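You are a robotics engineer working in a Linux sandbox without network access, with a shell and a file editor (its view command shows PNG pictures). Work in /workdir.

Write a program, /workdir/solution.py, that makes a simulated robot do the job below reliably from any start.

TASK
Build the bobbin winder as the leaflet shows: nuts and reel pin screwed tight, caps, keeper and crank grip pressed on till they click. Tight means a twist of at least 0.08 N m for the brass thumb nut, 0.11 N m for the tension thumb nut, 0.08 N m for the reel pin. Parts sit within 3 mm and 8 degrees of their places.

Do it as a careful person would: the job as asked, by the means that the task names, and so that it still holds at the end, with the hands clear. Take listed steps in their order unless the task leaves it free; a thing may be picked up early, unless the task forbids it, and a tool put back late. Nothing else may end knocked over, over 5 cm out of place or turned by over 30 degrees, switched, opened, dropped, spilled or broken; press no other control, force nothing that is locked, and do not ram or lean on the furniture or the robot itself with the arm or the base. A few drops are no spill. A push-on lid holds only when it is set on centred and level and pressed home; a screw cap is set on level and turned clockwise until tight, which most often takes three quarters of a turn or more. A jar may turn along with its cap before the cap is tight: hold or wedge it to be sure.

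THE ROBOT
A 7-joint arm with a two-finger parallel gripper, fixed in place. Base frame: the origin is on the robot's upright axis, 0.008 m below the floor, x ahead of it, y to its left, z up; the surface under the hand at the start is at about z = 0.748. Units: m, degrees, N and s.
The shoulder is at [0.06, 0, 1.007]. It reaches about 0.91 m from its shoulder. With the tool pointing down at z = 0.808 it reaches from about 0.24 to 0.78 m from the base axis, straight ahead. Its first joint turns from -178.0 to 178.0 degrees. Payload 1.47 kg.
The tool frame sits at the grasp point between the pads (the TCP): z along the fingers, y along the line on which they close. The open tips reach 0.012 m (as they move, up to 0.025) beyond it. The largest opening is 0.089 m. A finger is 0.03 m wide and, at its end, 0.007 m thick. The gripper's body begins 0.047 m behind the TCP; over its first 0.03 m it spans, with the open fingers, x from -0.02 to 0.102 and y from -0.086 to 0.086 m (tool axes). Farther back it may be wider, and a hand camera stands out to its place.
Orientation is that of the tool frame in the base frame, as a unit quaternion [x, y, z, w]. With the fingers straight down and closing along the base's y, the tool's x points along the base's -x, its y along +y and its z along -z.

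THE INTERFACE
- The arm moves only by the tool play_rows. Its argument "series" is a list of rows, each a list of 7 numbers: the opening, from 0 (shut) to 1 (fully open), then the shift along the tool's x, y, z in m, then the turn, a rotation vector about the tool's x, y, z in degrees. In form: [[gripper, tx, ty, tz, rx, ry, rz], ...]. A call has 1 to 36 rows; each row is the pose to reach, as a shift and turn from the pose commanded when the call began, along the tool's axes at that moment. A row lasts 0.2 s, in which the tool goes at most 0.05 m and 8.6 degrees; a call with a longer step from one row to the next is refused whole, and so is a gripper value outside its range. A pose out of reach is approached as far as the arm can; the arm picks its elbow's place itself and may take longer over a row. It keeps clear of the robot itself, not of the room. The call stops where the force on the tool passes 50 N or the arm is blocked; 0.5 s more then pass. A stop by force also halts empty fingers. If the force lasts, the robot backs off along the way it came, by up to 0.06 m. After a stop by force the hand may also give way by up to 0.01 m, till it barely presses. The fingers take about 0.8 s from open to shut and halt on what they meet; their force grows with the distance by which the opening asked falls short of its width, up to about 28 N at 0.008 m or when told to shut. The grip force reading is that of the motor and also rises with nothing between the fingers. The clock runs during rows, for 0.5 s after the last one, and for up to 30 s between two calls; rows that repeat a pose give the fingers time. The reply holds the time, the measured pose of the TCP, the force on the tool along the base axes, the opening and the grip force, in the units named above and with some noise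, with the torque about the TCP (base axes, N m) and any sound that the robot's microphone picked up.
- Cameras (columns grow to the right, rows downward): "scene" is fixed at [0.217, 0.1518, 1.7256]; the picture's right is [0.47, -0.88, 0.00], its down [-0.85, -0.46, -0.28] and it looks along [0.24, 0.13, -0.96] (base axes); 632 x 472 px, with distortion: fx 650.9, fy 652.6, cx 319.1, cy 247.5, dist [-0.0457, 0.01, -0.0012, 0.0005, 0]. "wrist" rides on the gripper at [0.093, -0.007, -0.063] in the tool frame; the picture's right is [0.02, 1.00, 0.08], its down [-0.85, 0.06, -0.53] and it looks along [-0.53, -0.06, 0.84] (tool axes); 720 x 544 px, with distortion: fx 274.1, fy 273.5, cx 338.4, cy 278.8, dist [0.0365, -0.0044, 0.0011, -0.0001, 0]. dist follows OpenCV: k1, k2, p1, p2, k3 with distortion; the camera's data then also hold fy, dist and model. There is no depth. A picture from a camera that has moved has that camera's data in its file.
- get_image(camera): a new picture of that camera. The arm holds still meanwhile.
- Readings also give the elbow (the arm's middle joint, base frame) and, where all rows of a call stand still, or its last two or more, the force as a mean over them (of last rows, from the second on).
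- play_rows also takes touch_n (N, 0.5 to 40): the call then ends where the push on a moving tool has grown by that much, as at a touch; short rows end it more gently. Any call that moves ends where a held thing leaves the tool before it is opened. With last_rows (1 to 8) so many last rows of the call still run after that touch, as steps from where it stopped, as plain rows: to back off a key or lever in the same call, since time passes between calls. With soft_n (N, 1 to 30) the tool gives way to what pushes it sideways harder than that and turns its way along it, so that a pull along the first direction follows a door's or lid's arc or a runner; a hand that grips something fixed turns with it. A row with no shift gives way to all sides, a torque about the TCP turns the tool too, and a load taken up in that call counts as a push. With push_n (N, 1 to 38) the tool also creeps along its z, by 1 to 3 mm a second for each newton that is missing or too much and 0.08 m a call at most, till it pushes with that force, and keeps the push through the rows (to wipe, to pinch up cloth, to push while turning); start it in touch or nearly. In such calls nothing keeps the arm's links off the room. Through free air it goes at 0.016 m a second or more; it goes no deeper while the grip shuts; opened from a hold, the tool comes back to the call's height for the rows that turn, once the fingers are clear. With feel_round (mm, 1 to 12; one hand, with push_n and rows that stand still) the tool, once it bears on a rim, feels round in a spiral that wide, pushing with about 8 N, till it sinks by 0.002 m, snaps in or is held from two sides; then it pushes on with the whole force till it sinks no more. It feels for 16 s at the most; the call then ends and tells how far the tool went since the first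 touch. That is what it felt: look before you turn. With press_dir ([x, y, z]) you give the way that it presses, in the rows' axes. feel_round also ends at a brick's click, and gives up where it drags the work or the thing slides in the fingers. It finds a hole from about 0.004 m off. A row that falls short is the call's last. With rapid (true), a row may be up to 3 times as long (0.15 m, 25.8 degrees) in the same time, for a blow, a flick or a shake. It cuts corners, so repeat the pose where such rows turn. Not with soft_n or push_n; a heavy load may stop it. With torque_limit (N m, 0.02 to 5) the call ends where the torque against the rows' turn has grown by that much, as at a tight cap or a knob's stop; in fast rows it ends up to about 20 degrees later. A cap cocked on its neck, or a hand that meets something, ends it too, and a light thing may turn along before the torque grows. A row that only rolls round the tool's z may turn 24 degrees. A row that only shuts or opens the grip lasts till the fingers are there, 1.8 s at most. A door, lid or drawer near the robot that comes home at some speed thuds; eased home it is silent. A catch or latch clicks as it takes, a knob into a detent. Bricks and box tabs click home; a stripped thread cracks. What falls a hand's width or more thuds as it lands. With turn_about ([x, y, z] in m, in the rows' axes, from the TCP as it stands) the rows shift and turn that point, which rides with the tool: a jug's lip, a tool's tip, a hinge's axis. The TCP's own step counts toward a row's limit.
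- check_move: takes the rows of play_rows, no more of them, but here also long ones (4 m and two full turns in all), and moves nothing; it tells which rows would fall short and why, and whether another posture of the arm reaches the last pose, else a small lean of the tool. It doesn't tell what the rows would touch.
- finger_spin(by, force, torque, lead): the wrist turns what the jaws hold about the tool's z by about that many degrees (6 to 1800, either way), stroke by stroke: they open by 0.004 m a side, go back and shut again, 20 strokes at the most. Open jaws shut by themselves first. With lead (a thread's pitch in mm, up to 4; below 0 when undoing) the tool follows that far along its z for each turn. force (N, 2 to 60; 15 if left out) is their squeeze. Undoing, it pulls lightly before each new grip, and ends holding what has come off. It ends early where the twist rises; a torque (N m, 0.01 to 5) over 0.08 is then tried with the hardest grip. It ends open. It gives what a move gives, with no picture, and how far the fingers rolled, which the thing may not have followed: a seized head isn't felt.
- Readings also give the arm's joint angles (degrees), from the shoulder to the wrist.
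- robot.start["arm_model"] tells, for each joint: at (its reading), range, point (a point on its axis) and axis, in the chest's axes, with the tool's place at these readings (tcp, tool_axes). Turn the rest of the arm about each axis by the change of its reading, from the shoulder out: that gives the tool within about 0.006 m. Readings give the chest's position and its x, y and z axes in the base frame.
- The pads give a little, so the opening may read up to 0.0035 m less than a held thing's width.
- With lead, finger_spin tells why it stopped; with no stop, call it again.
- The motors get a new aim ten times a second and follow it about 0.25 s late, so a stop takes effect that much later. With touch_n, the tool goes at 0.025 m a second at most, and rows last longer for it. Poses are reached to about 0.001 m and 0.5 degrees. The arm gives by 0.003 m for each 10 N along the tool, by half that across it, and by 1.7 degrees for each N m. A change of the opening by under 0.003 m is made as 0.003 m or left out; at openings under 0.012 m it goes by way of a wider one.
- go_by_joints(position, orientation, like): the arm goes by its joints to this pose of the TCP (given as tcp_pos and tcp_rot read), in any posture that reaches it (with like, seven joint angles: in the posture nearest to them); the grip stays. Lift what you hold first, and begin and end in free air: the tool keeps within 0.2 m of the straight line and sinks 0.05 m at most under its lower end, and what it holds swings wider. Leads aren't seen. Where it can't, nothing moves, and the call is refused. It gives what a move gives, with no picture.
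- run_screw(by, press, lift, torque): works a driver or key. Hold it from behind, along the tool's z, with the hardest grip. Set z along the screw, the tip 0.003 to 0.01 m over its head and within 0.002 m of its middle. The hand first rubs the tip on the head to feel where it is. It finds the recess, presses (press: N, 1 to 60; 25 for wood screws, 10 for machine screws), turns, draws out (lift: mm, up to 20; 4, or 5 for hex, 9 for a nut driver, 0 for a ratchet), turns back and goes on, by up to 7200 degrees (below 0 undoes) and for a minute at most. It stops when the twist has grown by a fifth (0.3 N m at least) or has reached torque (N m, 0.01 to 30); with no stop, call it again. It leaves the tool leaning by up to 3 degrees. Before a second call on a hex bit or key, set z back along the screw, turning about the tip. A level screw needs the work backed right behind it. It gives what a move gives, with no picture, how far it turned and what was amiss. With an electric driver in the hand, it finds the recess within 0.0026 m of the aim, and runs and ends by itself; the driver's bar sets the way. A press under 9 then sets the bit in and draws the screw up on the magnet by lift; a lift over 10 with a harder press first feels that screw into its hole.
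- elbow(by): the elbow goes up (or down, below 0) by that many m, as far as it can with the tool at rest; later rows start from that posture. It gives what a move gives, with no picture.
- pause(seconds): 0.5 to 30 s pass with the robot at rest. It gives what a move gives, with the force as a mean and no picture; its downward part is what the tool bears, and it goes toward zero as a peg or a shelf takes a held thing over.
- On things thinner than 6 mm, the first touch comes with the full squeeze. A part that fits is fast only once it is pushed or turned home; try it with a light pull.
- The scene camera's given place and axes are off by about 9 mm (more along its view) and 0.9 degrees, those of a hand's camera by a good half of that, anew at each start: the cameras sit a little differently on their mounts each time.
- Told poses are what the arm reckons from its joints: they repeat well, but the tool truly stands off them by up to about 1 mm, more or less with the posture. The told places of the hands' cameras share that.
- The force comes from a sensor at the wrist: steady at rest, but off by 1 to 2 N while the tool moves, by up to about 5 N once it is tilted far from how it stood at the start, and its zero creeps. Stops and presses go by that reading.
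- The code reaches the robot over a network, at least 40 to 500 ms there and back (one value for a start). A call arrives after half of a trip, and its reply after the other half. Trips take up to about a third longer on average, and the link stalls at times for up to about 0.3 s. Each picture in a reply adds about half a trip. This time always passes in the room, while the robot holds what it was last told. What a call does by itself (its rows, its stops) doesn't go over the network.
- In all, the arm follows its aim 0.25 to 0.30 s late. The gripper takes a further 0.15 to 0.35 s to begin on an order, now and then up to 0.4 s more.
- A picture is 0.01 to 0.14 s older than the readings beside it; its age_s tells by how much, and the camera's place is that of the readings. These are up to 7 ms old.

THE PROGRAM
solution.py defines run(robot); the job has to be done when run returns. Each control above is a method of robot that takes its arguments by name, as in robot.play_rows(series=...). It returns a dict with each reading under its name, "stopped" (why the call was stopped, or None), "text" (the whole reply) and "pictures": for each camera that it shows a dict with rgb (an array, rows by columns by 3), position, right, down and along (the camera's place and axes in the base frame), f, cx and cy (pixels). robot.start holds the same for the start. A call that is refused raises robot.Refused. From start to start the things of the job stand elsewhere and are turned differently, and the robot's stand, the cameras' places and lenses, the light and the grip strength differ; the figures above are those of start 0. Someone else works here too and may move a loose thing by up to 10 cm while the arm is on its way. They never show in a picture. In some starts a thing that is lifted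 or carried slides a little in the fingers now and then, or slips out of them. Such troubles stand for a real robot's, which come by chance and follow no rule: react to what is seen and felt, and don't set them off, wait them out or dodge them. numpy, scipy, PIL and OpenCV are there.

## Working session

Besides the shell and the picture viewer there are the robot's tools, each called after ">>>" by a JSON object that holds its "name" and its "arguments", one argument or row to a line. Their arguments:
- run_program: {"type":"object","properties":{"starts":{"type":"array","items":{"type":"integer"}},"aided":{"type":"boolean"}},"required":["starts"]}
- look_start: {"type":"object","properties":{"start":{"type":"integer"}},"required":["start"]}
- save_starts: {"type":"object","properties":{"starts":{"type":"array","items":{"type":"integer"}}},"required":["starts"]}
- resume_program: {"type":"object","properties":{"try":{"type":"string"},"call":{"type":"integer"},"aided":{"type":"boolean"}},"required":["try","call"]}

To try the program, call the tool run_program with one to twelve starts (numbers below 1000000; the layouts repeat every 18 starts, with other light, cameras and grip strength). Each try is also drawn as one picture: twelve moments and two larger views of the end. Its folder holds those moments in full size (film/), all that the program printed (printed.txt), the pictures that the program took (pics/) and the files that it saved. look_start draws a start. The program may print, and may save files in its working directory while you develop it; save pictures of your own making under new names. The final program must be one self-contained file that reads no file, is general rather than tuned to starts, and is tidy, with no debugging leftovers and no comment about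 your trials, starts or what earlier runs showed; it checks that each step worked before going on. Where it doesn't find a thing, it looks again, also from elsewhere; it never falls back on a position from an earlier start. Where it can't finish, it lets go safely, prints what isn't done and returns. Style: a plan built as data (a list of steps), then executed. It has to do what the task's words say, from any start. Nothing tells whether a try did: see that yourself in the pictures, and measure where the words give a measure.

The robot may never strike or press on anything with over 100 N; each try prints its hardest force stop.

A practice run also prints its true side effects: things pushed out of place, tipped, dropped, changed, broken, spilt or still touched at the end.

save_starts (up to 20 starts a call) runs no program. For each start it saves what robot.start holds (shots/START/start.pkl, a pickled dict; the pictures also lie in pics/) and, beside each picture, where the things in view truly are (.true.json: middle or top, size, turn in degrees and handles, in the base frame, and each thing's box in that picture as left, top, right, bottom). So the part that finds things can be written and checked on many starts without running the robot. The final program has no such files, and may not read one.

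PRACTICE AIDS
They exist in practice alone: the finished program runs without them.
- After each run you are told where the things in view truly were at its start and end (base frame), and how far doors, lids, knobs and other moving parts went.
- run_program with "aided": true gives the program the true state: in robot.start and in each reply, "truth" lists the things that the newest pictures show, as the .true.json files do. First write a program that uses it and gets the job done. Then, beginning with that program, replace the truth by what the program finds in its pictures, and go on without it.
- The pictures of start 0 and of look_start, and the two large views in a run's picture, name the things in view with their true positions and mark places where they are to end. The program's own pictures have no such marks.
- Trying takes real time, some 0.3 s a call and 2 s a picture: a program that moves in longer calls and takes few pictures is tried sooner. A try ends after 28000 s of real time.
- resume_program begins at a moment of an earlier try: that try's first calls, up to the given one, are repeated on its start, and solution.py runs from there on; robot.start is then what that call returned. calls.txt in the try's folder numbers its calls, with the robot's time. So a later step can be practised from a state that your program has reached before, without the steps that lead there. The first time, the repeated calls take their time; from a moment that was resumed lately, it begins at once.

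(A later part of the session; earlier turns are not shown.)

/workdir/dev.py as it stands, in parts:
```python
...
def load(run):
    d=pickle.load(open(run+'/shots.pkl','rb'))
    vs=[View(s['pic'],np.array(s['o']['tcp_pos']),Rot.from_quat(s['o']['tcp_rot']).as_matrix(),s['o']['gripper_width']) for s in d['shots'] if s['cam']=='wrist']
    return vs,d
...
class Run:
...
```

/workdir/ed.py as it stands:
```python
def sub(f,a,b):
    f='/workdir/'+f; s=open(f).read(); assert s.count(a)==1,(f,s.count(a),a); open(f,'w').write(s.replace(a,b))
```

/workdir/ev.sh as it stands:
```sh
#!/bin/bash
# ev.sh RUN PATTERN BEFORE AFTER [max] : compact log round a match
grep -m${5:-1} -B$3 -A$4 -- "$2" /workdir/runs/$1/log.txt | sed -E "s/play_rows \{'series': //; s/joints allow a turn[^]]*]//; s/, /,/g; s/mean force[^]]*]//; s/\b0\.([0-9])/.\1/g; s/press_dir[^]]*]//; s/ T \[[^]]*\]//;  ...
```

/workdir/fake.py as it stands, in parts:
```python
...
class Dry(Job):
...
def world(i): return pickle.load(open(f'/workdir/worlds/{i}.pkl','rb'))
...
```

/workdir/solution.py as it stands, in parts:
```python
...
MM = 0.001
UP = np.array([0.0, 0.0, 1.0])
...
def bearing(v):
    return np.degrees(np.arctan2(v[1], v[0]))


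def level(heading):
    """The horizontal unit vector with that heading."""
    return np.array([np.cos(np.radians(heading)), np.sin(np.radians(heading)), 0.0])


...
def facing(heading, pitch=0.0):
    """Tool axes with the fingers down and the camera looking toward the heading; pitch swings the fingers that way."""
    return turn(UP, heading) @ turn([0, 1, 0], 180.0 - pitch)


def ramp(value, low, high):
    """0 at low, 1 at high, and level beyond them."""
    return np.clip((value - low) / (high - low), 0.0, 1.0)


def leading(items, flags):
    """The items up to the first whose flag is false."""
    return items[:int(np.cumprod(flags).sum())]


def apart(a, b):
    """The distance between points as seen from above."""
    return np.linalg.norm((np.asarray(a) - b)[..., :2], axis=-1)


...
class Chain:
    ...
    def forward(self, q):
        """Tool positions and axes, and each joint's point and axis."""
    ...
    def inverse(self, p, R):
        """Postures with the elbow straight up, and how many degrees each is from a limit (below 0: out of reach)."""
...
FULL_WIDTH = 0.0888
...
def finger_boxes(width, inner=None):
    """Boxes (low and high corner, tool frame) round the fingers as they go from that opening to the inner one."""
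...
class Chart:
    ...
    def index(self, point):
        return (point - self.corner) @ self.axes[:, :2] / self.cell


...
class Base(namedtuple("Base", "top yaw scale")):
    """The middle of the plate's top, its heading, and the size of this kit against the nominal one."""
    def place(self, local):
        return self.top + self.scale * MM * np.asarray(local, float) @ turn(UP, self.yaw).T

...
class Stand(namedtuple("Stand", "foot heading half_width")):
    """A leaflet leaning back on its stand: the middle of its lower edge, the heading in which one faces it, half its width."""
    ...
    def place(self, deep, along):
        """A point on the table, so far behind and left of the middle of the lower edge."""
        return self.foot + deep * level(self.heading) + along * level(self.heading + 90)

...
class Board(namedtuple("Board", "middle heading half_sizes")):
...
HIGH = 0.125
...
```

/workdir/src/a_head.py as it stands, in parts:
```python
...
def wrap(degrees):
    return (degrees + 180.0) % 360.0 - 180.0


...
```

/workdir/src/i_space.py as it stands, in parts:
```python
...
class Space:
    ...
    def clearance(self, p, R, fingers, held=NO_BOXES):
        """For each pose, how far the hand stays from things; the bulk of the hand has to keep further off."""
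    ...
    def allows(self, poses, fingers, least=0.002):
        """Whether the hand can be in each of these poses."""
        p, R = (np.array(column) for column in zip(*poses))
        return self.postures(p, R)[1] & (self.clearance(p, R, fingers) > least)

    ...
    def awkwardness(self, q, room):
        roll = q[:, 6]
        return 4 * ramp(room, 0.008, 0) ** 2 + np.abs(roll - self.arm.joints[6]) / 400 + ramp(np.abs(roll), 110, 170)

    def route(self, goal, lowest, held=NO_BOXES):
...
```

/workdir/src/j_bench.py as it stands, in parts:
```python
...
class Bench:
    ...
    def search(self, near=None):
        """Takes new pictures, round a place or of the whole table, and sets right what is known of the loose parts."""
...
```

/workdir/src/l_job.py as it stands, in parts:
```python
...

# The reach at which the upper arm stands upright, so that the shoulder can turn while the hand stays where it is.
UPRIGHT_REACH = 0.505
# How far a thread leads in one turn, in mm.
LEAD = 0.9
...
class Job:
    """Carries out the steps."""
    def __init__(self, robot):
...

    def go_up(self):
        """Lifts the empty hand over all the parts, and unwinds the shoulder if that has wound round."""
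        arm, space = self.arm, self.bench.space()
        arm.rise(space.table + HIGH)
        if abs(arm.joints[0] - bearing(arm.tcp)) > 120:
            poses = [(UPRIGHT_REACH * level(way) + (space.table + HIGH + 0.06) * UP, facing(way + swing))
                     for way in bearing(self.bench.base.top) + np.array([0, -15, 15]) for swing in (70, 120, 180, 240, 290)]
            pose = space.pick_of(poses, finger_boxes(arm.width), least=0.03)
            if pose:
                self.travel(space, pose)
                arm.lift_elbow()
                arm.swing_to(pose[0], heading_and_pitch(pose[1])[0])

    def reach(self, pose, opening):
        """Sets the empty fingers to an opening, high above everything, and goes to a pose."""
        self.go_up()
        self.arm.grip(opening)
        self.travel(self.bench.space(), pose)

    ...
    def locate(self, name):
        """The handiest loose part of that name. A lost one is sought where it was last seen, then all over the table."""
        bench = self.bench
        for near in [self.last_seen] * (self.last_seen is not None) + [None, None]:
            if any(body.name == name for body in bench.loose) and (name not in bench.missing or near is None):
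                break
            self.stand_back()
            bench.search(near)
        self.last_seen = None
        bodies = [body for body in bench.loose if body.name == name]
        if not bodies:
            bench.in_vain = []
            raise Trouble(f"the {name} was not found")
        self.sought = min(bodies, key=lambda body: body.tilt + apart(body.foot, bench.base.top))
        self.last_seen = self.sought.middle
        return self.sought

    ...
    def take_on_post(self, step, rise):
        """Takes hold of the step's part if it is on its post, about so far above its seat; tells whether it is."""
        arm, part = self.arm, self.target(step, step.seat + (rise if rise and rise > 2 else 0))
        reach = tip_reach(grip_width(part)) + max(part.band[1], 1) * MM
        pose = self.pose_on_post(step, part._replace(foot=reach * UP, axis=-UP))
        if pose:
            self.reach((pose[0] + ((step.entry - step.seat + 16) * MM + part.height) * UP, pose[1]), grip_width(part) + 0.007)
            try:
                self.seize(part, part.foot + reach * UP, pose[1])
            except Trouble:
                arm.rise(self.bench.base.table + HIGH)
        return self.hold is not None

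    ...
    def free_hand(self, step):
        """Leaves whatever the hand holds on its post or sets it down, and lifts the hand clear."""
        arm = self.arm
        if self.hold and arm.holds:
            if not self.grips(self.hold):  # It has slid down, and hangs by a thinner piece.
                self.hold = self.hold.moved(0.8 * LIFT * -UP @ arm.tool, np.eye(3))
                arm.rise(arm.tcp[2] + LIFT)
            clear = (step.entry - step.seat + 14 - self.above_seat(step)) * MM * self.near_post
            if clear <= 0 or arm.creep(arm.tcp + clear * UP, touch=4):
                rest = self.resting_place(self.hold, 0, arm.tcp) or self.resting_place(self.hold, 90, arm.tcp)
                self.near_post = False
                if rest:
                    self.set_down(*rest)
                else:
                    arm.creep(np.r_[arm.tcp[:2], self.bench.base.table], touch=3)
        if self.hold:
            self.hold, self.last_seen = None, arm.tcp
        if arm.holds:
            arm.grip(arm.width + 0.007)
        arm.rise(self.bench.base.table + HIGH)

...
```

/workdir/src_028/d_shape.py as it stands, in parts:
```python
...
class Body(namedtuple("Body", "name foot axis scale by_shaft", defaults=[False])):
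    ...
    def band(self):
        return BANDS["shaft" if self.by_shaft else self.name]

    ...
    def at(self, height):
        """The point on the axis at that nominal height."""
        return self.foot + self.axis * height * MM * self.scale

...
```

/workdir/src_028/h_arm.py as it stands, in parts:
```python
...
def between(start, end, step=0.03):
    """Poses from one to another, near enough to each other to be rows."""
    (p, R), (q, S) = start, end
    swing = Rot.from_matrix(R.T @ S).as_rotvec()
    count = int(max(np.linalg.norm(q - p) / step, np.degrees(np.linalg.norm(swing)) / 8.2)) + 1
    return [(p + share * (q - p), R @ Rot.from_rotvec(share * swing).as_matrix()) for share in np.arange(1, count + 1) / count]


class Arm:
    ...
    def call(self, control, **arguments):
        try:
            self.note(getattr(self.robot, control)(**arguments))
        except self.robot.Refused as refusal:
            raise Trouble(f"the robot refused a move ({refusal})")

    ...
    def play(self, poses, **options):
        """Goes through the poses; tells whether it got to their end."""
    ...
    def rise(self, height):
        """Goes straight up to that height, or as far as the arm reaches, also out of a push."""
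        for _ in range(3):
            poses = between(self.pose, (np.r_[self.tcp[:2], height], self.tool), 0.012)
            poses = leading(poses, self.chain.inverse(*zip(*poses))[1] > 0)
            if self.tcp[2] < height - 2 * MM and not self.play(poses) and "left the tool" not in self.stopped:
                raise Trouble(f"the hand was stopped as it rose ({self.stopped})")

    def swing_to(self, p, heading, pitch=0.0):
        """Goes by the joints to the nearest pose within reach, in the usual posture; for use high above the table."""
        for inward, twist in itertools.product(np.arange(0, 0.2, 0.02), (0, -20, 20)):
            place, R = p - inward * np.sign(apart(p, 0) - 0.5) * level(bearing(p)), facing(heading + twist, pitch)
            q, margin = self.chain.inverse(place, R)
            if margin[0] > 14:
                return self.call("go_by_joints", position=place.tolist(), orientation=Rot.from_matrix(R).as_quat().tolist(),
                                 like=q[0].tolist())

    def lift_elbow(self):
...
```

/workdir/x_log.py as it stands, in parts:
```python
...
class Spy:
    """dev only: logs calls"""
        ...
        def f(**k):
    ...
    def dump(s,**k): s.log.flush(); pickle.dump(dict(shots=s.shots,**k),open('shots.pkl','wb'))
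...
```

```bash
cd /workdir && python3 - <<'E'
import re,pickle
s=pickle.load(open('shots/0/start.pkl','rb')); print(s['arm_model']['range'])
for l in open('runs/029_start3028/log.txt'):
    m=re.match(r'(\d+) t\d+ r\d+ (\w+) .*?\} (\[.*?\]) (h\S+ p\S+).* (J\S+)(.*)',l)
    if m and 140<=int(m[1])<=232 and (m[2]!='play_rows' or int(re.search(r"'series': \((\d+)",l)[1])>9): print(m[1],m[2][:4],m[3].replace('0.','.').replace(' ',''),m[4],m[5],re.sub(r'out of reach.*?row \d+|\(1 is at.*','',m[6])[:40])
    elif l.startswith('# STEP'): print(l[:22].strip())
E
```

```text
[[-175.0, 175.0], [-116.0, 118.0], [-175.0, 175.0], [-3.0, 181.0], [-175.0, 175.0], [-95.0, 178.0], [-175.0, 175.0]]
# STEP spacer collar
# STEP spacer collar
# STEP spacer collar
# STEP spindle pulley
142 play [.1868,.4408,.7771] h-50 p0 J57,17,16  joints allow a turn about the tool's z 
146 play [.4591,.2729,.8125] h-127 p-0 J36,15,-2  joints allow a turn about the tool's z 
# STEP hand wheel
154 play [.3975,.6619,.8603] h0 p20 J62,61,13  joints allow a turn about the tool's z 
160 elbo [.4457,.6341,.8656] h45 p20 J48,48,17  
161 play [.3718,.5825,.8079] h-124 p-32 J75,35,-12  joints allow a turn about the tool's z 
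164 play [.4528,.6592,.7699] h-150 p-60 J104,84,-55  joints allow a turn about the tool's z 
168 elbo [.4618,.6636,.7903] h-150 p-60 J86,63,-39  
169 play [.3062,.4171,.7957] h-20 p-60 J37,81,3  joints allow a turn about the tool's z 
170 play [.3054,.4183,.7713] h-20 p-60 J37,87,2  joints allow a turn about the tool's z 
175 play [.3194,.4621,.8625] h-30 p0 J72,51,-25  joints allow a turn about the tool's z 
185 play [.2966,.4241,.8527] h-163 p-0 J101,80,-94   (row 21: joint 6, 7 at its end 
186 play [.2968,.423,.8527] h-164 p-0 J101,80,-94   (row 1: joint 6, 7 at its end 
190 elbo [.2967,.4223,.866] h-163 p-0 J101,79,-95  
191 play [.2973,.4203,.8647] h-163 p-0 J101,79,-95   (row 3: joint 6, 7 at its end 
202 play [.2972,.4151,.8225] h-30 p-0 J94,54,-59  joints allow a turn about the tool's z 
204 play [.2961,.425,.8525] h-163 p-0 J101,80,-94   (row 21: joint 6, 7 at its end 
205 play [.2962,.425,.8527] h-163 p-0 J101,80,-94   (row 1: joint 6, 7 at its end 
209 elbo [.2962,.4238,.8656] h-163 p-0 J101,79,-95  
216 elbo [.2937,.4225,.7922] h-150 p-0 J93,55,-56  
217 play [.4085,.2048,.825] h-5 p-0 J52,29,-30  joints allow a turn about the tool's z 
220 play [.4078,.2062,.802] h-4 p0 J52,31,-29  joints allow a turn about the tool's z 
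# STEP idler wheel
```

```bash
cd /workdir && python3 - <<'E'
from ed import sub
sub('src/h_arm.py','''                return self.call("go_by_joints", position=place.tolist(), orientation=Rot.from_matrix(R).as_quat().tolist(),
                                 like=q[0].tolist())
''','''                return self.take_posture(q[0])

    def take_posture(self, q):
        (p,), (R,) = self.chain.forward(q)[:2]
        self.call("go_by_joints", position=p.tolist(), orientation=Rot.from_matrix(R).as_quat().tolist(), like=q.tolist())

    @property
    def wound(self):
        """Whether the shoulder or the wrist has turned over."""
        return abs(self.joints[0] - bearing(self.tcp)) > 120 or abs(self.joints[4]) > 150 or self.joints[5] < -10
''')
sub('src/h_arm.py','''            place, R = p - inward * np.sign(apart(p, 0) - 0.5) * level(bearing(p)), facing(heading + twist, pitch)
            q, margin = self.chain.inverse(place, R)
''','''            place = p - inward * np.sign(apart(p, 0) - 0.5) * level(bearing(p))
            q, margin = self.chain.inverse(place, facing(heading + twist, pitch))
''')
sub('src/i_space.py','''        roll = q[:, 6]
        return 4 * ramp(room, 0.008, 0) ** 2 + np.abs(roll - self.arm.joints[6]) / 400 + ramp(np.abs(roll), 110, 170)
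''','''        """A cost for little room, for a straight wrist, which may turn over, and for a long roll or one close to its end."""
        bend, roll = q[:, 5:].T
        return (4 * ramp(room, 0.008, 0) ** 2 + ramp(bend, 25, 0) + np.abs(roll - self.arm.joints[6]) / 400
                + ramp(np.abs(roll), 110, 170))

    def way_to_unwind(self):
        """Postures that lead the arm back to its usual one, high up and as clear of things as may be."""
        now, ahead, options = self.arm.joints, bearing(self.stands[0].foot), []
        for reach, aside, swing in itertools.product((0.3, 0.4, 0.5), (-25, 0, 25), (60, 180, 300)):
            p = reach * level(ahead + aside) + (self.table + 0.33) * UP
            goal = self.arm.chain.inverse(p, facing(ahead + aside + swing))[0][0]
            for halfway in ((now + goal) / 2, np.r_[goal[:4], now[4:]]):
                way = np.vstack([np.linspace(now, halfway, 13)[1:], np.linspace(halfway, goal, 13)[1:]])
                places, axes = self.arm.chain.forward(way)[:2]
                room = (self.clearance(places, axes, finger_boxes(FULL_WIDTH)) - np.minimum(0.015 * np.arange(24), 0.08)).min()
                stray = np.linalg.norm(places - 0.45 * level(ahead) - p[2] * UP, axis=1).max()
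                options.append((stray - 20 * min(room, places[:, 2].min() - self.table - 0.15, 0), way[3::4]))
        return min(options, key=lambda option: option[0])[1]
''')
s=open('src/l_job.py').read(); a=s.index('    def go_up(self):'); b=s.index('    def reach(self')
s=s[:a]+'''    def unwind(self):
        """Sets the arm right, by its joints, if it has wound itself up."""
        arm, space = self.arm, self.bench.space()
        if arm.wound:
            poses = between(arm.pose, (np.r_[arm.tcp[:2], space.table + 0.25], arm.tool), 0.012)
            room = space.clearance(*map(np.array, zip(*poses)), finger_boxes(arm.width))
            arm.play(leading(poses, room > min(room[0], 0.02) - MM))
            for q in space.way_to_unwind():
                arm.take_posture(q)

    def go_up(self):
        """Lifts the empty hand over all the parts."""
        self.arm.rise(self.bench.base.table + HIGH)
        self.unwind()

'''+s[b:]
s=s.replace('''# The reach at which the upper arm stands upright, so that the shoulder can turn while the hand stays where it is.
UPRIGHT_REACH = 0.505
''','').replace('''touch=4):
                rest = self''','''touch=4):
                self.unwind()
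                rest = self''')
open('src/l_job.py','w').write(s)
E
cat > x_unw.py <<'E'
import os
def run(robot):
    robot=Spy(robot); job=Job.__new__(Job); st=pickle.load(open('/workdir/v/unw.pkl','rb'))
    robot.start={**st['start'],**{k:v for k,v in robot.start.items() if k!='pictures'}}; Job.__init__(job,robot); b=job.bench; w=st['w']
    b.base=Base(*w['base']); b.stands=[Stand(*t) for t in w['stands']]; b.boards=[Board(*t) for t in w['boards']]; b.built=w['built']
    print(job.arm.joints,job.arm.wound); f=job.arm.take_posture
    def g(q): f(q); print(np.round(q),np.round(job.arm.joints),job.arm.tcp)
    job.arm.take_posture=g; job.go_up()
E
cat > unw.sh <<'E'
python3 - <<P
from dev import *
s=pickle.load(open('shots/$2/start.pkl','rb')); pickle.dump(dict(start=s,w=Run($1,$2).d['states'][4]),open('v/unw.pkl','wb'))
P
cat src/*.py x_log.py x_unw.py > solution.py
E
```

```text
(no output)
```

>>> {"name": "save_starts", "arguments": {
  "starts": [3028,3022]
}}

```text
shots/3028: start.pkl, pics/000_scene.true.json, pics/000_wrist.true.json
shots/3022: start.pkl, pics/000_scene.true.json, pics/000_wrist.true.json
```

```bash
cd /workdir && sh unw.sh 29 3028; grep -n "^ *23[67]\b" runs/029_start3028/calls.txt | cut -c1-100
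```

```text
236:236 521.9 s play_rows
237:237 523.0 s play_rows
```

>>> {"name": "resume_program", "arguments": {
  "try": "029_start3028",
  "call": 237
}}

```text
start 3028: the program ran to its end; ended at 542 s after 7 calls; force stops 0; side effects: none; picture: runs/031_start3028/film.png
truly, at the start (base frame, m): winder base middle [0.448, 0.26, 0.765], turned 53.0 degrees; spacer collar middle [0.258, 0.378, 0.75], turned -43.0 degrees; spacer collar middle [0.44, 0.613, 0.744], turned 143.0 degrees; spacer collar middle [0.219, 0.359, 0.744], turned 90.0 degrees; hand wheel middle [0.47, 0.669, 0.753], turned 141.0 degrees; idler wheel middle [0.526, 0.403, 0.747], turned -170.0 degrees; spindle pulley middle [0.192, 0.435, 0.756], turned 54.0 degrees; bobbin middle [0.375, 0.435, 0.752], turned 138.0 degrees; tension disc middle [0.565, 0.125, 0.754], turned 126.0 degrees; tension disc middle [0.608, 0.075, 0.754], turned 143.0 degrees; tension spring middle [0.329, 0.325, 0.746], turned -46.0 degrees; felt washer middle [0.693, 0.147, 0.755], turned -56.0 degrees; thread reel middle [0.588, 0.361, 0.763], turned 156.0 degrees; brass thumb nut middle [0.487, 0.448, 0.746], turned 105.0 degrees; crank grip middle [0.239, 0.323, 0.747], turned -132.0 degrees; idler cap middle [0.648, 0.3, 0.746], turned -147.0 degrees
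truly, at the end (base frame, m): winder base middle [0.447, 0.26, 0.765], turned 53.0 degrees; spacer collar middle [0.436, 0.245, 0.758], turned 89.0 degrees; hand wheel middle [0.407, 0.207, 0.774], turned 52.0 degrees; idler wheel middle [0.526, 0.403, 0.747], turned -170.0 degrees; spindle pulley middle [0.453, 0.267, 0.777], turned -24.0 degrees; bobbin middle [0.375, 0.435, 0.752], turned 138.0 degrees; tension disc middle [0.565, 0.125, 0.754], turned 126.0 degrees; tension disc middle [0.608, 0.075, 0.754], turned 143.0 degrees; tension spring middle [0.329, 0.325, 0.746], turned -46.0 degrees; felt washer middle [0.693, 0.147, 0.755], turned -56.0 degrees; thread reel middle [0.588, 0.361, 0.763], turned 156.0 degrees; brass thumb nut middle [0.487, 0.448, 0.746], turned 105.0 degrees; crank grip middle [0.239, 0.323, 0.747], turned -132.0 degrees; idler cap middle [0.648, 0.3, 0.746], turned -147.0 degrees; bobbin keeper middle [0.491, 0.046, 0.747], turned -141.0 degrees; tension thumb nut middle [0.825, 0.291, 0.746], turned 8.0 degrees
[  54.7   76.3  -78.    37.3 -107.8  -93.4  175.8] True
[  40.   42.  -53.   65. -106.  -95.  176.] [124. -66. -73. 109. -36.  63.  57.] [0.52 0.28 1.08]
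[  25.    7.  -27.   95. -106.  -95.  176.] [ 65. -37. -44. 123.  47.  68.  14.] [0.39 0.24 1.24]
[  11.  -27.    0.  125. -106.  -95.  176.] [ 19. -57.  -6. 141.  70.  95.  12.] [0.17 0.26 1.27]
[ 11. -27.   0. 125. -71. -36. 118.] [ 12. -27.  -1. 126. -71. -36. 118.] [0.44 0.28 1.36]
[ 11. -27.   0. 125. -35.  23.  60.] [ 11. -27.   0. 126. -35.  22.  60.] [0.57 0.09 1.26]
[ 11. -27.   0. 125.  -0.  81.   2.] [ 11. -27.   0. 126.   0.  81.   2.] [0.39 0.07 1.07]
```

```bash
cd /workdir && python3 - <<'E'
from ed import sub
sub('src/i_space.py','''np.linspace(halfway, goal, 13)[1:]])
''','''np.linspace(halfway, goal, 13)[1:]])
                way = way.clip(*(self.arm.chain.limits + [20, -20]).T)
''')
E
sh unw.sh 29 3028
```

```text
(no output)
```

>>> {"name": "resume_program", "arguments": {
  "try": "029_start3028",
  "call": 237
}}

```text
start 3028: the program ran to its end; ended at 537 s after 7 calls; force stops 0; side effects: none; picture: runs/032_start3028/film.png
truly, at the start (base frame, m): winder base middle [0.448, 0.26, 0.765], turned 53.0 degrees; spacer collar middle [0.258, 0.378, 0.75], turned -43.0 degrees; spacer collar middle [0.44, 0.613, 0.744], turned 143.0 degrees; spacer collar middle [0.219, 0.359, 0.744], turned 90.0 degrees; hand wheel middle [0.47, 0.669, 0.753], turned 141.0 degrees; idler wheel middle [0.526, 0.403, 0.747], turned -170.0 degrees; spindle pulley middle [0.192, 0.435, 0.756], turned 54.0 degrees; bobbin middle [0.375, 0.435, 0.752], turned 138.0 degrees; tension disc middle [0.565, 0.125, 0.754], turned 126.0 degrees; tension disc middle [0.608, 0.075, 0.754], turned 143.0 degrees; tension spring middle [0.329, 0.325, 0.746], turned -46.0 degrees; felt washer middle [0.693, 0.147, 0.755], turned -56.0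 degrees; thread reel middle [0.588, 0.361, 0.763], turned 156.0 degrees; brass thumb nut middle [0.487, 0.448, 0.746], turned 105.0 degrees; crank grip middle [0.239, 0.323, 0.747], turned -132.0 degrees; idler cap middle [0.648, 0.3, 0.746], turned -147.0 degrees
truly, at the end (base frame, m): winder base middle [0.447, 0.26, 0.765], turned 53.0 degrees; spacer collar middle [0.452, 0.267, 0.758], turned 38.0 degrees; spacer collar middle [0.436, 0.245, 0.758], turned 89.0 degrees; hand wheel middle [0.407, 0.207, 0.774], turned 52.0 degrees; idler wheel middle [0.526, 0.403, 0.747], turned -170.0 degrees; spindle pulley middle [0.453, 0.267, 0.777], turned -24.0 degrees; bobbin middle [0.375, 0.435, 0.752], turned 138.0 degrees; tension disc middle [0.565, 0.125, 0.754], turned 126.0 degrees; tension disc middle [0.608, 0.075, 0.754], turned 143.0 degrees; tension spring middle [0.329, 0.325, 0.746], turned -46.0 degrees; felt washer middle [0.693, 0.147, 0.755], turned -56.0 degrees; thread reel middle [0.588, 0.361, 0.763], turned 156.0 degrees; brass thumb nut middle [0.487, 0.448, 0.746], turned 105.0 degrees; crank grip middle [0.239, 0.323, 0.747], turned -132.0 degrees; idler cap middle [0.648, 0.3, 0.746], turned -147.0 degrees; bobbin keeper middle [0.491, 0.046, 0.747], turned -141.0 degrees
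[  54.7   76.3  -78.    37.3 -107.8  -93.4  175.8] True
[  40.   35.  -53.   70. -107.  -75.  155.] [  40.   34.  -52.   70. -107.  -75.  155.] [0.59 0.26 1.1 ]
[  26.   -6.  -26.  104. -107.  -75.  155.] [  30.   -7.  -30.  104. -108.  -74.  155.] [0.41 0.23 1.27]
[  12.  -47.    0.  138. -107.  -75.  155.] [  12.  -47.    0.  138. -107.  -75.  155.] [0.16 0.27 1.24]
[ 12. -47.   0. 138. -71. -34. 118.] [ 16. -47.  -2. 138. -71. -31. 116.] [0.34 0.25 1.38]
[ 12. -47.   0. 138. -36.  28.  60.] [ 12. -47.   0. 138. -36.  28.  60.] [0.47 0.06 1.27]
[ 12. -47.   0. 138.  -0.  89.   2.] [ 12. -47.   0. 138.   0.  89.   2.] [0.3  0.05 1.07]
```

```bash
cd /workdir && sh unw.sh 28 3022
```

```text
(no output)
```

>>> {"name": "resume_program", "arguments": {
  "try": "028_start3022",
  "call": 175
}}

```text
start 3022: the program ran to its end; ended at 405 s after 8 calls; force stops 0; side effects: none; picture: runs/033_start3022/film.png
truly, at the start (base frame, m): winder base middle [0.476, 0.16, 0.766], turned -52.0 degrees; spacer collar middle [0.272, 0.276, 0.751], turned 58.0 degrees; spacer collar middle [0.253, 0.221, 0.745], turned 81.0 degrees; spacer collar middle [0.268, 0.329, 0.751], turned 60.0 degrees; hand wheel middle [0.432, 0.407, 0.76], turned 94.0 degrees; idler wheel middle [0.5, 0.517, 0.748], turned 147.0 degrees; spindle pulley middle [0.366, 0.106, 0.757], turned 0.0 degrees; bobbin middle [0.337, 0.14, 0.747], turned 103.0 degrees; tension disc middle [0.565, 0.027, 0.755], turned 134.0 degrees; tension disc middle [0.609, -0.019, 0.755], turned -36.0 degrees; tension spring middle [0.585, -0.119, 0.747], turned -81.0 degrees; felt washer middle [0.689, 0.055, 0.756], turned 124.0 degrees; thread reel middle [0.616, 0.193, 0.764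], turned 157.0 degrees; brass thumb nut middle [0.402, 0.34, 0.753], turned 93.0 degrees; crank grip middle [0.618, 0.264, 0.748], turned -25.0 degrees; idler cap middle [0.605, 0.071, 0.753], turned 7.0 degrees
truly, at the end (base frame, m): winder base middle [0.476, 0.16, 0.766], turned -52.0 degrees; spacer collar middle [0.464, 0.175, 0.759], turned 35.0 degrees; hand wheel middle [0.435, 0.212, 0.775], turned -52.0 degrees; idler wheel middle [0.545, 0.232, 0.748], turned 87.0 degrees; spindle pulley middle [0.48, 0.154, 0.778], turned 15.0 degrees; bobbin middle [0.337, 0.14, 0.747], turned 103.0 degrees; tension disc middle [0.565, 0.027, 0.755], turned 134.0 degrees; tension disc middle [0.609, -0.019, 0.755], turned -36.0 degrees; tension spring middle [0.585, -0.119, 0.747], turned -81.0 degrees; felt washer middle [0.689, 0.055, 0.756], turned 124.0 degrees; thread reel middle [0.616, 0.193, 0.764], turned 157.0 degrees; brass thumb nut middle [0.402, 0.34, 0.753], turned 93.0 degrees; crank grip middle [0.618, 0.264, 0.748], turned -25.0 degrees; idler cap middle [0.605, 0.071, 0.753], turned 7.0 degrees; bobbin keeper middle [0.338, 0.269, 0.754], turned 169.0 degrees; tension thumb nut middle [0.457, 0.022, 0.747], turned 59.0 degrees
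[ 175.5 -101.1  -87.6  100.6 -140.   145.2  132.8] True
[151. -57. -76.  98. -87. 127. 134.] [150. -55. -77.  98. -85. 125. 133.] [0.55 0.14 1.05]
[126. -47. -60. 100. -70. 117. 132.] [128. -49. -60. 100. -72. 120. 132.] [0.51 0.09 1.14]
[102. -37. -45. 102. -52. 108. 129.] [103. -38. -45. 102. -53. 109. 130.] [0.46 0.08 1.19]
[ 77. -27. -30. 103. -35.  99. 127.] [ 77. -26. -30. 103. -35.  98. 127.] [0.42 0.13 1.19]
[ 53. -17. -15. 105. -17.  89. 125.] [ 49. -16. -12. 105. -16.  89. 124.] [0.42 0.18 1.15]
[ 28.  -6.   0. 107.  -0.  80. 123.] [ 28.  -6.  -0. 107.   0.  80. 123.] [0.45 0.21 1.07]
```

```bash
cd /workdir; grep -A1 '"tension disc": S' src/d_shape.py | cut -c1-200; cat > t64.py <<'E'
from fake import *
rng=np.random.default_rng(0); out=[]
for i in range(18):
    j=Dry(world(i)); b=j.bench; sp=b.space()
    for _ in range(5):
        while True:
            P=(b.on_table(rng.uniform(-.3,.08),rng.uniform(-.28,.28))+rng.choice([.125,.25])*UP,facing(rng.uniform(0,360),rng.choice([0,0,-50])))
            if sp.allows([P],finger_boxes(.04),.008)[0]: break
        q=j.arm.chain.inverse(*P)[0][0]
        if rng.random()<.5: q[0]=wrap(q[0]+180); q[1]*=-1; q[2]=rng.choice([-175,175])
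        else: q[4]=wrap(q[4]+180); q[5]*=-1; q[6]=wrap(q[6]+180)
        if q[5]<-95: continue
        j.arm.joints=q; W=np.vstack([q,sp.way_to_unwind()]); W=np.vstack([np.linspace(a,c,8) for a,c in zip(W,W[1:])]); p,R=j.arm.chain.forward(W)[:2]
        out.append((round(sp.clearance(p,R,finger_boxes(.04)).min()*1e3),round((p[:,2].min()-sp.table)*1e3)))
print(len(out),sorted(out)[:14])
E
python3 t64.py; ./ev.sh 029_start3026 "slid off" 7 0 | cut -c1-140;  ./ev.sh 029_start3032 "slid off" 6 0 | cut -c1-140; ./sm.sh 029_start3032 | grep "slid" | cut -c1-420; ./sm.sh 029_start3026 | grep "slid" | cut -c1-420
```

```text
    "tension disc": Shape((3.2, 1), (3.2, 0, "chrome"), (6, 0, "steel"), (12, 1.4, "steel"), (6, 3, "steel"),
                          (3.2, 3, "steel"), (3.2, 1, "chrome")),
88 [(-21, 219), (-10, 10), (-10, 137), (-7, 9), (5, 126), (12, 179), (13, 223), (16, 126), (33, 179), (34, 133), (35, 159), (53, 123), (54, 204), (57, 150)]
712 t1550 elbow {by: .2} [.3988,-.5315,.7967] h30 p0 F [.1,-.3,-.4] w .0271 27.7 J-51,42,-8 out of reach,approached as far as the arm can: r
713 t1554 12} [.4041,-.371,.863] h86 p-0 F [.2,-.2,-.2] w .0271 27.9 J-46,14,0 
714 PIC 96
715 t1556 5,touch_n: 5} [.4032,-.3714,.8537] h86 p0 F [.2,-.4,.1] w .0271 27.8 J-47,14,0 
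716 t1557 32,touch_n: 5} [.4039,-.3717,.8473] h86 p1 F [.2,.1,.1] w .0271 28.2 J-46,15,0 stopped in row 6: TOUCH; 
717 t1568 3,push_n: 6,,feel_round: 4} [.3975,-.3714,.7904] h86 p0 F [-8.0,1.5,4.5] w .0271 27.5 J-46,21,-1 the tool went since the first tou
718 t1569 1} [.3975,-.3714,.7904] h86 p0 F [-6.6,-.4,.2] w .0271 27.7 J-46,21,-1 
# TROUBLE the felt washer slid off its post
334 t707 19} [.4626,-.188,.8469] h-196 p-0 F [.4,.0,.3] w .0144 27.9 J17,7,-43 
335 PIC 59
336 t709 8,touch_n: 5} [.4614,-.1884,.8314] h-197 p-0 F [.3,-.3,.6] w .0144 28.3 J16,9,-42 
337 t711 13,touch_n: 5} [.462,-.1884,.8239] h-197 p-0 F [.1,.0,1.4] w .0144 28.4 J16,10,-41 stopped in row 7: TOUCH; 
338 t717 3,push_n: 6,,feel_round: 4} [.4617,-.1849,.8085] h-197 p-0 F [.6,-.3,1.1] w .0139 27.9 J15,12,-39 the tool went since the first tou
339 t718 1} [.4617,-.185,.8085] h-197 p-0 F [.3,-.2,1.0] w .0139 27.9 J15,12,-39 
# TROUBLE the crank grip slid off its post
294 t632 r864 crank grip | crank 1.8; take [-14. 0. 29.82] [-236. 20.]; seen [-2.19 -2.62]; take [0. -0. 31.21] [-80. 0.]; seen [.19 -.79]; TROUBLE the crank grip slid off its post; crank -5.3; take [0. 0. 31.21] [-110. 0.]; seen [.02 -.27]; left -.11; crank -.2; onpost 1.0;
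419 t867 r1099 bobbin keeper | take [0. 0. 27.61] [-170. 0.]; seen [-.68 -.17]; TROUBLE the bobbin keeper slid off its post; take [0. 0. 27.61] [-210. 0.]; seen [-.21 .12]; left 1.53; onpost 1.5;
703 t1538 r2233 felt washer | take [0. 0. 23.93] [30. 0.]; seen [-.14 .09]; TROUBLE the felt washer slid off its post; onpost -1.0; left .10; onpost -.5;
```

```bash
cd /workdir && python3 - <<'E'
from ed import sub
sub('src/i_space.py','''                room = (self.clearance(places, axes, finger_boxes(FULL_WIDTH)) - np.minimum(0.015 * np.arange(24), 0.08)).min()
                stray = np.linalg.norm(places - 0.45 * level(ahead) - p[2] * UP, axis=1).max()
                options.append((stray - 20 * min(room, places[:, 2].min() - self.table - 0.15, 0), way[3::4]))
        return min(options, key=lambda option: option[0])[1]
''','''                room = np.minimum(self.clearance(places, axes, finger_boxes(self.arm.width)), places[:, 2] - self.table - 0.1)
                if (room > np.minimum(0.01 * np.arange(1, 25), 0.07)).all():
                    options.append((np.linalg.norm(places - 0.45 * level(ahead) - p[2] * UP, axis=1).max(), way[3::4]))
        return min(options, key=lambda option: option[0])[1] if options else []
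''')
sub('src/i_space.py','high up and as clear of things as may be."""','high up and well clear of things; none if there is no room."""')
sub('src/l_job.py','max(part.band[1], 1) * MM','max(part.band[1], 0) * MM')
sub('src/l_job.py','''            bench.in_vain = []
            raise''','''            bench.in_vain, self.near_post = [], bool(self.used)
            raise''')
sub('t64.py',"j.arm.joints=q; W=np.vstack([q,sp.way_to_unwind()]);","j.arm.joints=q; j.arm.width=.04; W=sp.way_to_unwind()\n        if not len(W): out.append((-999,0)); continue\n        W=np.vstack([q,W]);")
E
python3 t64.py; G=12 python3 t47.py "winder base:029:3026:0" "reel pin:029:3026:600" "winder base:029:3032:0"; ./ev.sh 029_start3032 "keeper slid off" 6 0 | cut -c1-140; grep "^717 " runs/029_start3026/log.txt | grep -o "the tool went.*" | cut -c1-200;  grep "^338 " runs/029_start3032/log.txt | grep -o "the tool went.*" | cut -c1-200
```

```text
88 [(-999, 0), (-999, 0), (-999, 0), (-999, 0), (-999, 0), (-999, 0), (-999, 0), (-999, 0), (-21, 219), (12, 179), (13, 242), (16, 126), (33, 179), (37, 250)]
winder base:029:3026:0
   2 762 105 [0.396, -0.285, 0.761] 0 -95.0
   780 782 2 [0.393, -0.286, 0.761] 0 -97.0
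reel pin:029:3026:600
winder base:029:3032:0
   2 784 115 [0.417, -0.174, 0.771] 0 163.0
430 t885 15} [.4074,-.1714,.8423] h-196 p-0 F [1.3,-.6,.1] w .0132 28.0 J-15,-3,-11 
431 PIC 77
432 t886 5,touch_n: 5} [.4075,-.1718,.8343] h-197 p0 F [.8,-.1,.3] w .0132 28.3 J-15,-2,-11 
433 t888 9,touch_n: 5} [.408,-.1715,.8271] h-197 p-0 F [.6,-.2,.3] w .0132 28.3 J-15,-1,-11 stopped in row 6: TOUCH; 
434 t906 3,push_n: 6,,feel_round: 4} [.4058,-.1694,.8195] h-197 p-1 F [1.0,-1.2,6.9] w .0132 28.1 J-15,-1,-11 the tool went since the first 
435 t907 2} [.4044,-.1681,.8206] h-197 p-1 F [2.8,-1.8,1.4] w .0132 27.2 J-15,-1,-11 
# TROUBLE the bobbin keeper slid off its post
the tool went since the first touch: [-0.0063, 0.0003, 0.0] stopped in row 3: it sank and bears again, or is held from two sides; the commanded pose is now the measured one
the tool went since the first touch: [-0.0007, 0.0037, -0.0152] stopped in row 3: it sank and bears again, or is held from two sides; the commanded pose is now the measured one
```

```bash
cd /workdir && python3 - <<'E'
from ed import sub
sub('src/i_space.py','''                way = np.vstack([np.linspace(now, halfway, 13)[1:], np.linspace(halfway, goal, 13)[1:]])
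                way = way.clip(*(self.arm.chain.limits + [20, -20]).T)
                places, axes = self.arm.chain.forward(way)[:2]
''','''                way = np.linspace([now, halfway], [halfway, goal], 4, axis=1)[:, 1:].reshape(-1, 7).clip(*limits.T)
                places, axes = chain.forward(np.linspace([now, *way[:-1]], way, 5, axis=1)[:, 1:].reshape(-1, 7))[:2]
''')
sub('src/i_space.py','''bearing(self.stands[0].foot), []
''','''bearing(self.stands[0].foot), []
        chain, limits = self.arm.chain, self.arm.chain.limits + [20, -20]
''')
sub('src/i_space.py','goal = self.arm.chain.inverse(p, facing(ahead','goal = chain.inverse(p, facing(ahead')
sub('src/i_space.py','.max(), way[3::4]))','.max(), way))')
E
python3 t64.py; ./mk.sh; python3 fake.py 4 | cut -c1-200
```

```text
88 [(-999, 0), (-999, 0), (-999, 0), (-999, 0), (-999, 0), (-999, 0), (-999, 0), (-999, 0), (5, 122), (12, 179), (13, 237), (16, 126), (33, 179), (36, 208)]
4 23s 2675 wheel t0 p-60 >0 grip t85 p20 >0 nut t0 p-60
```

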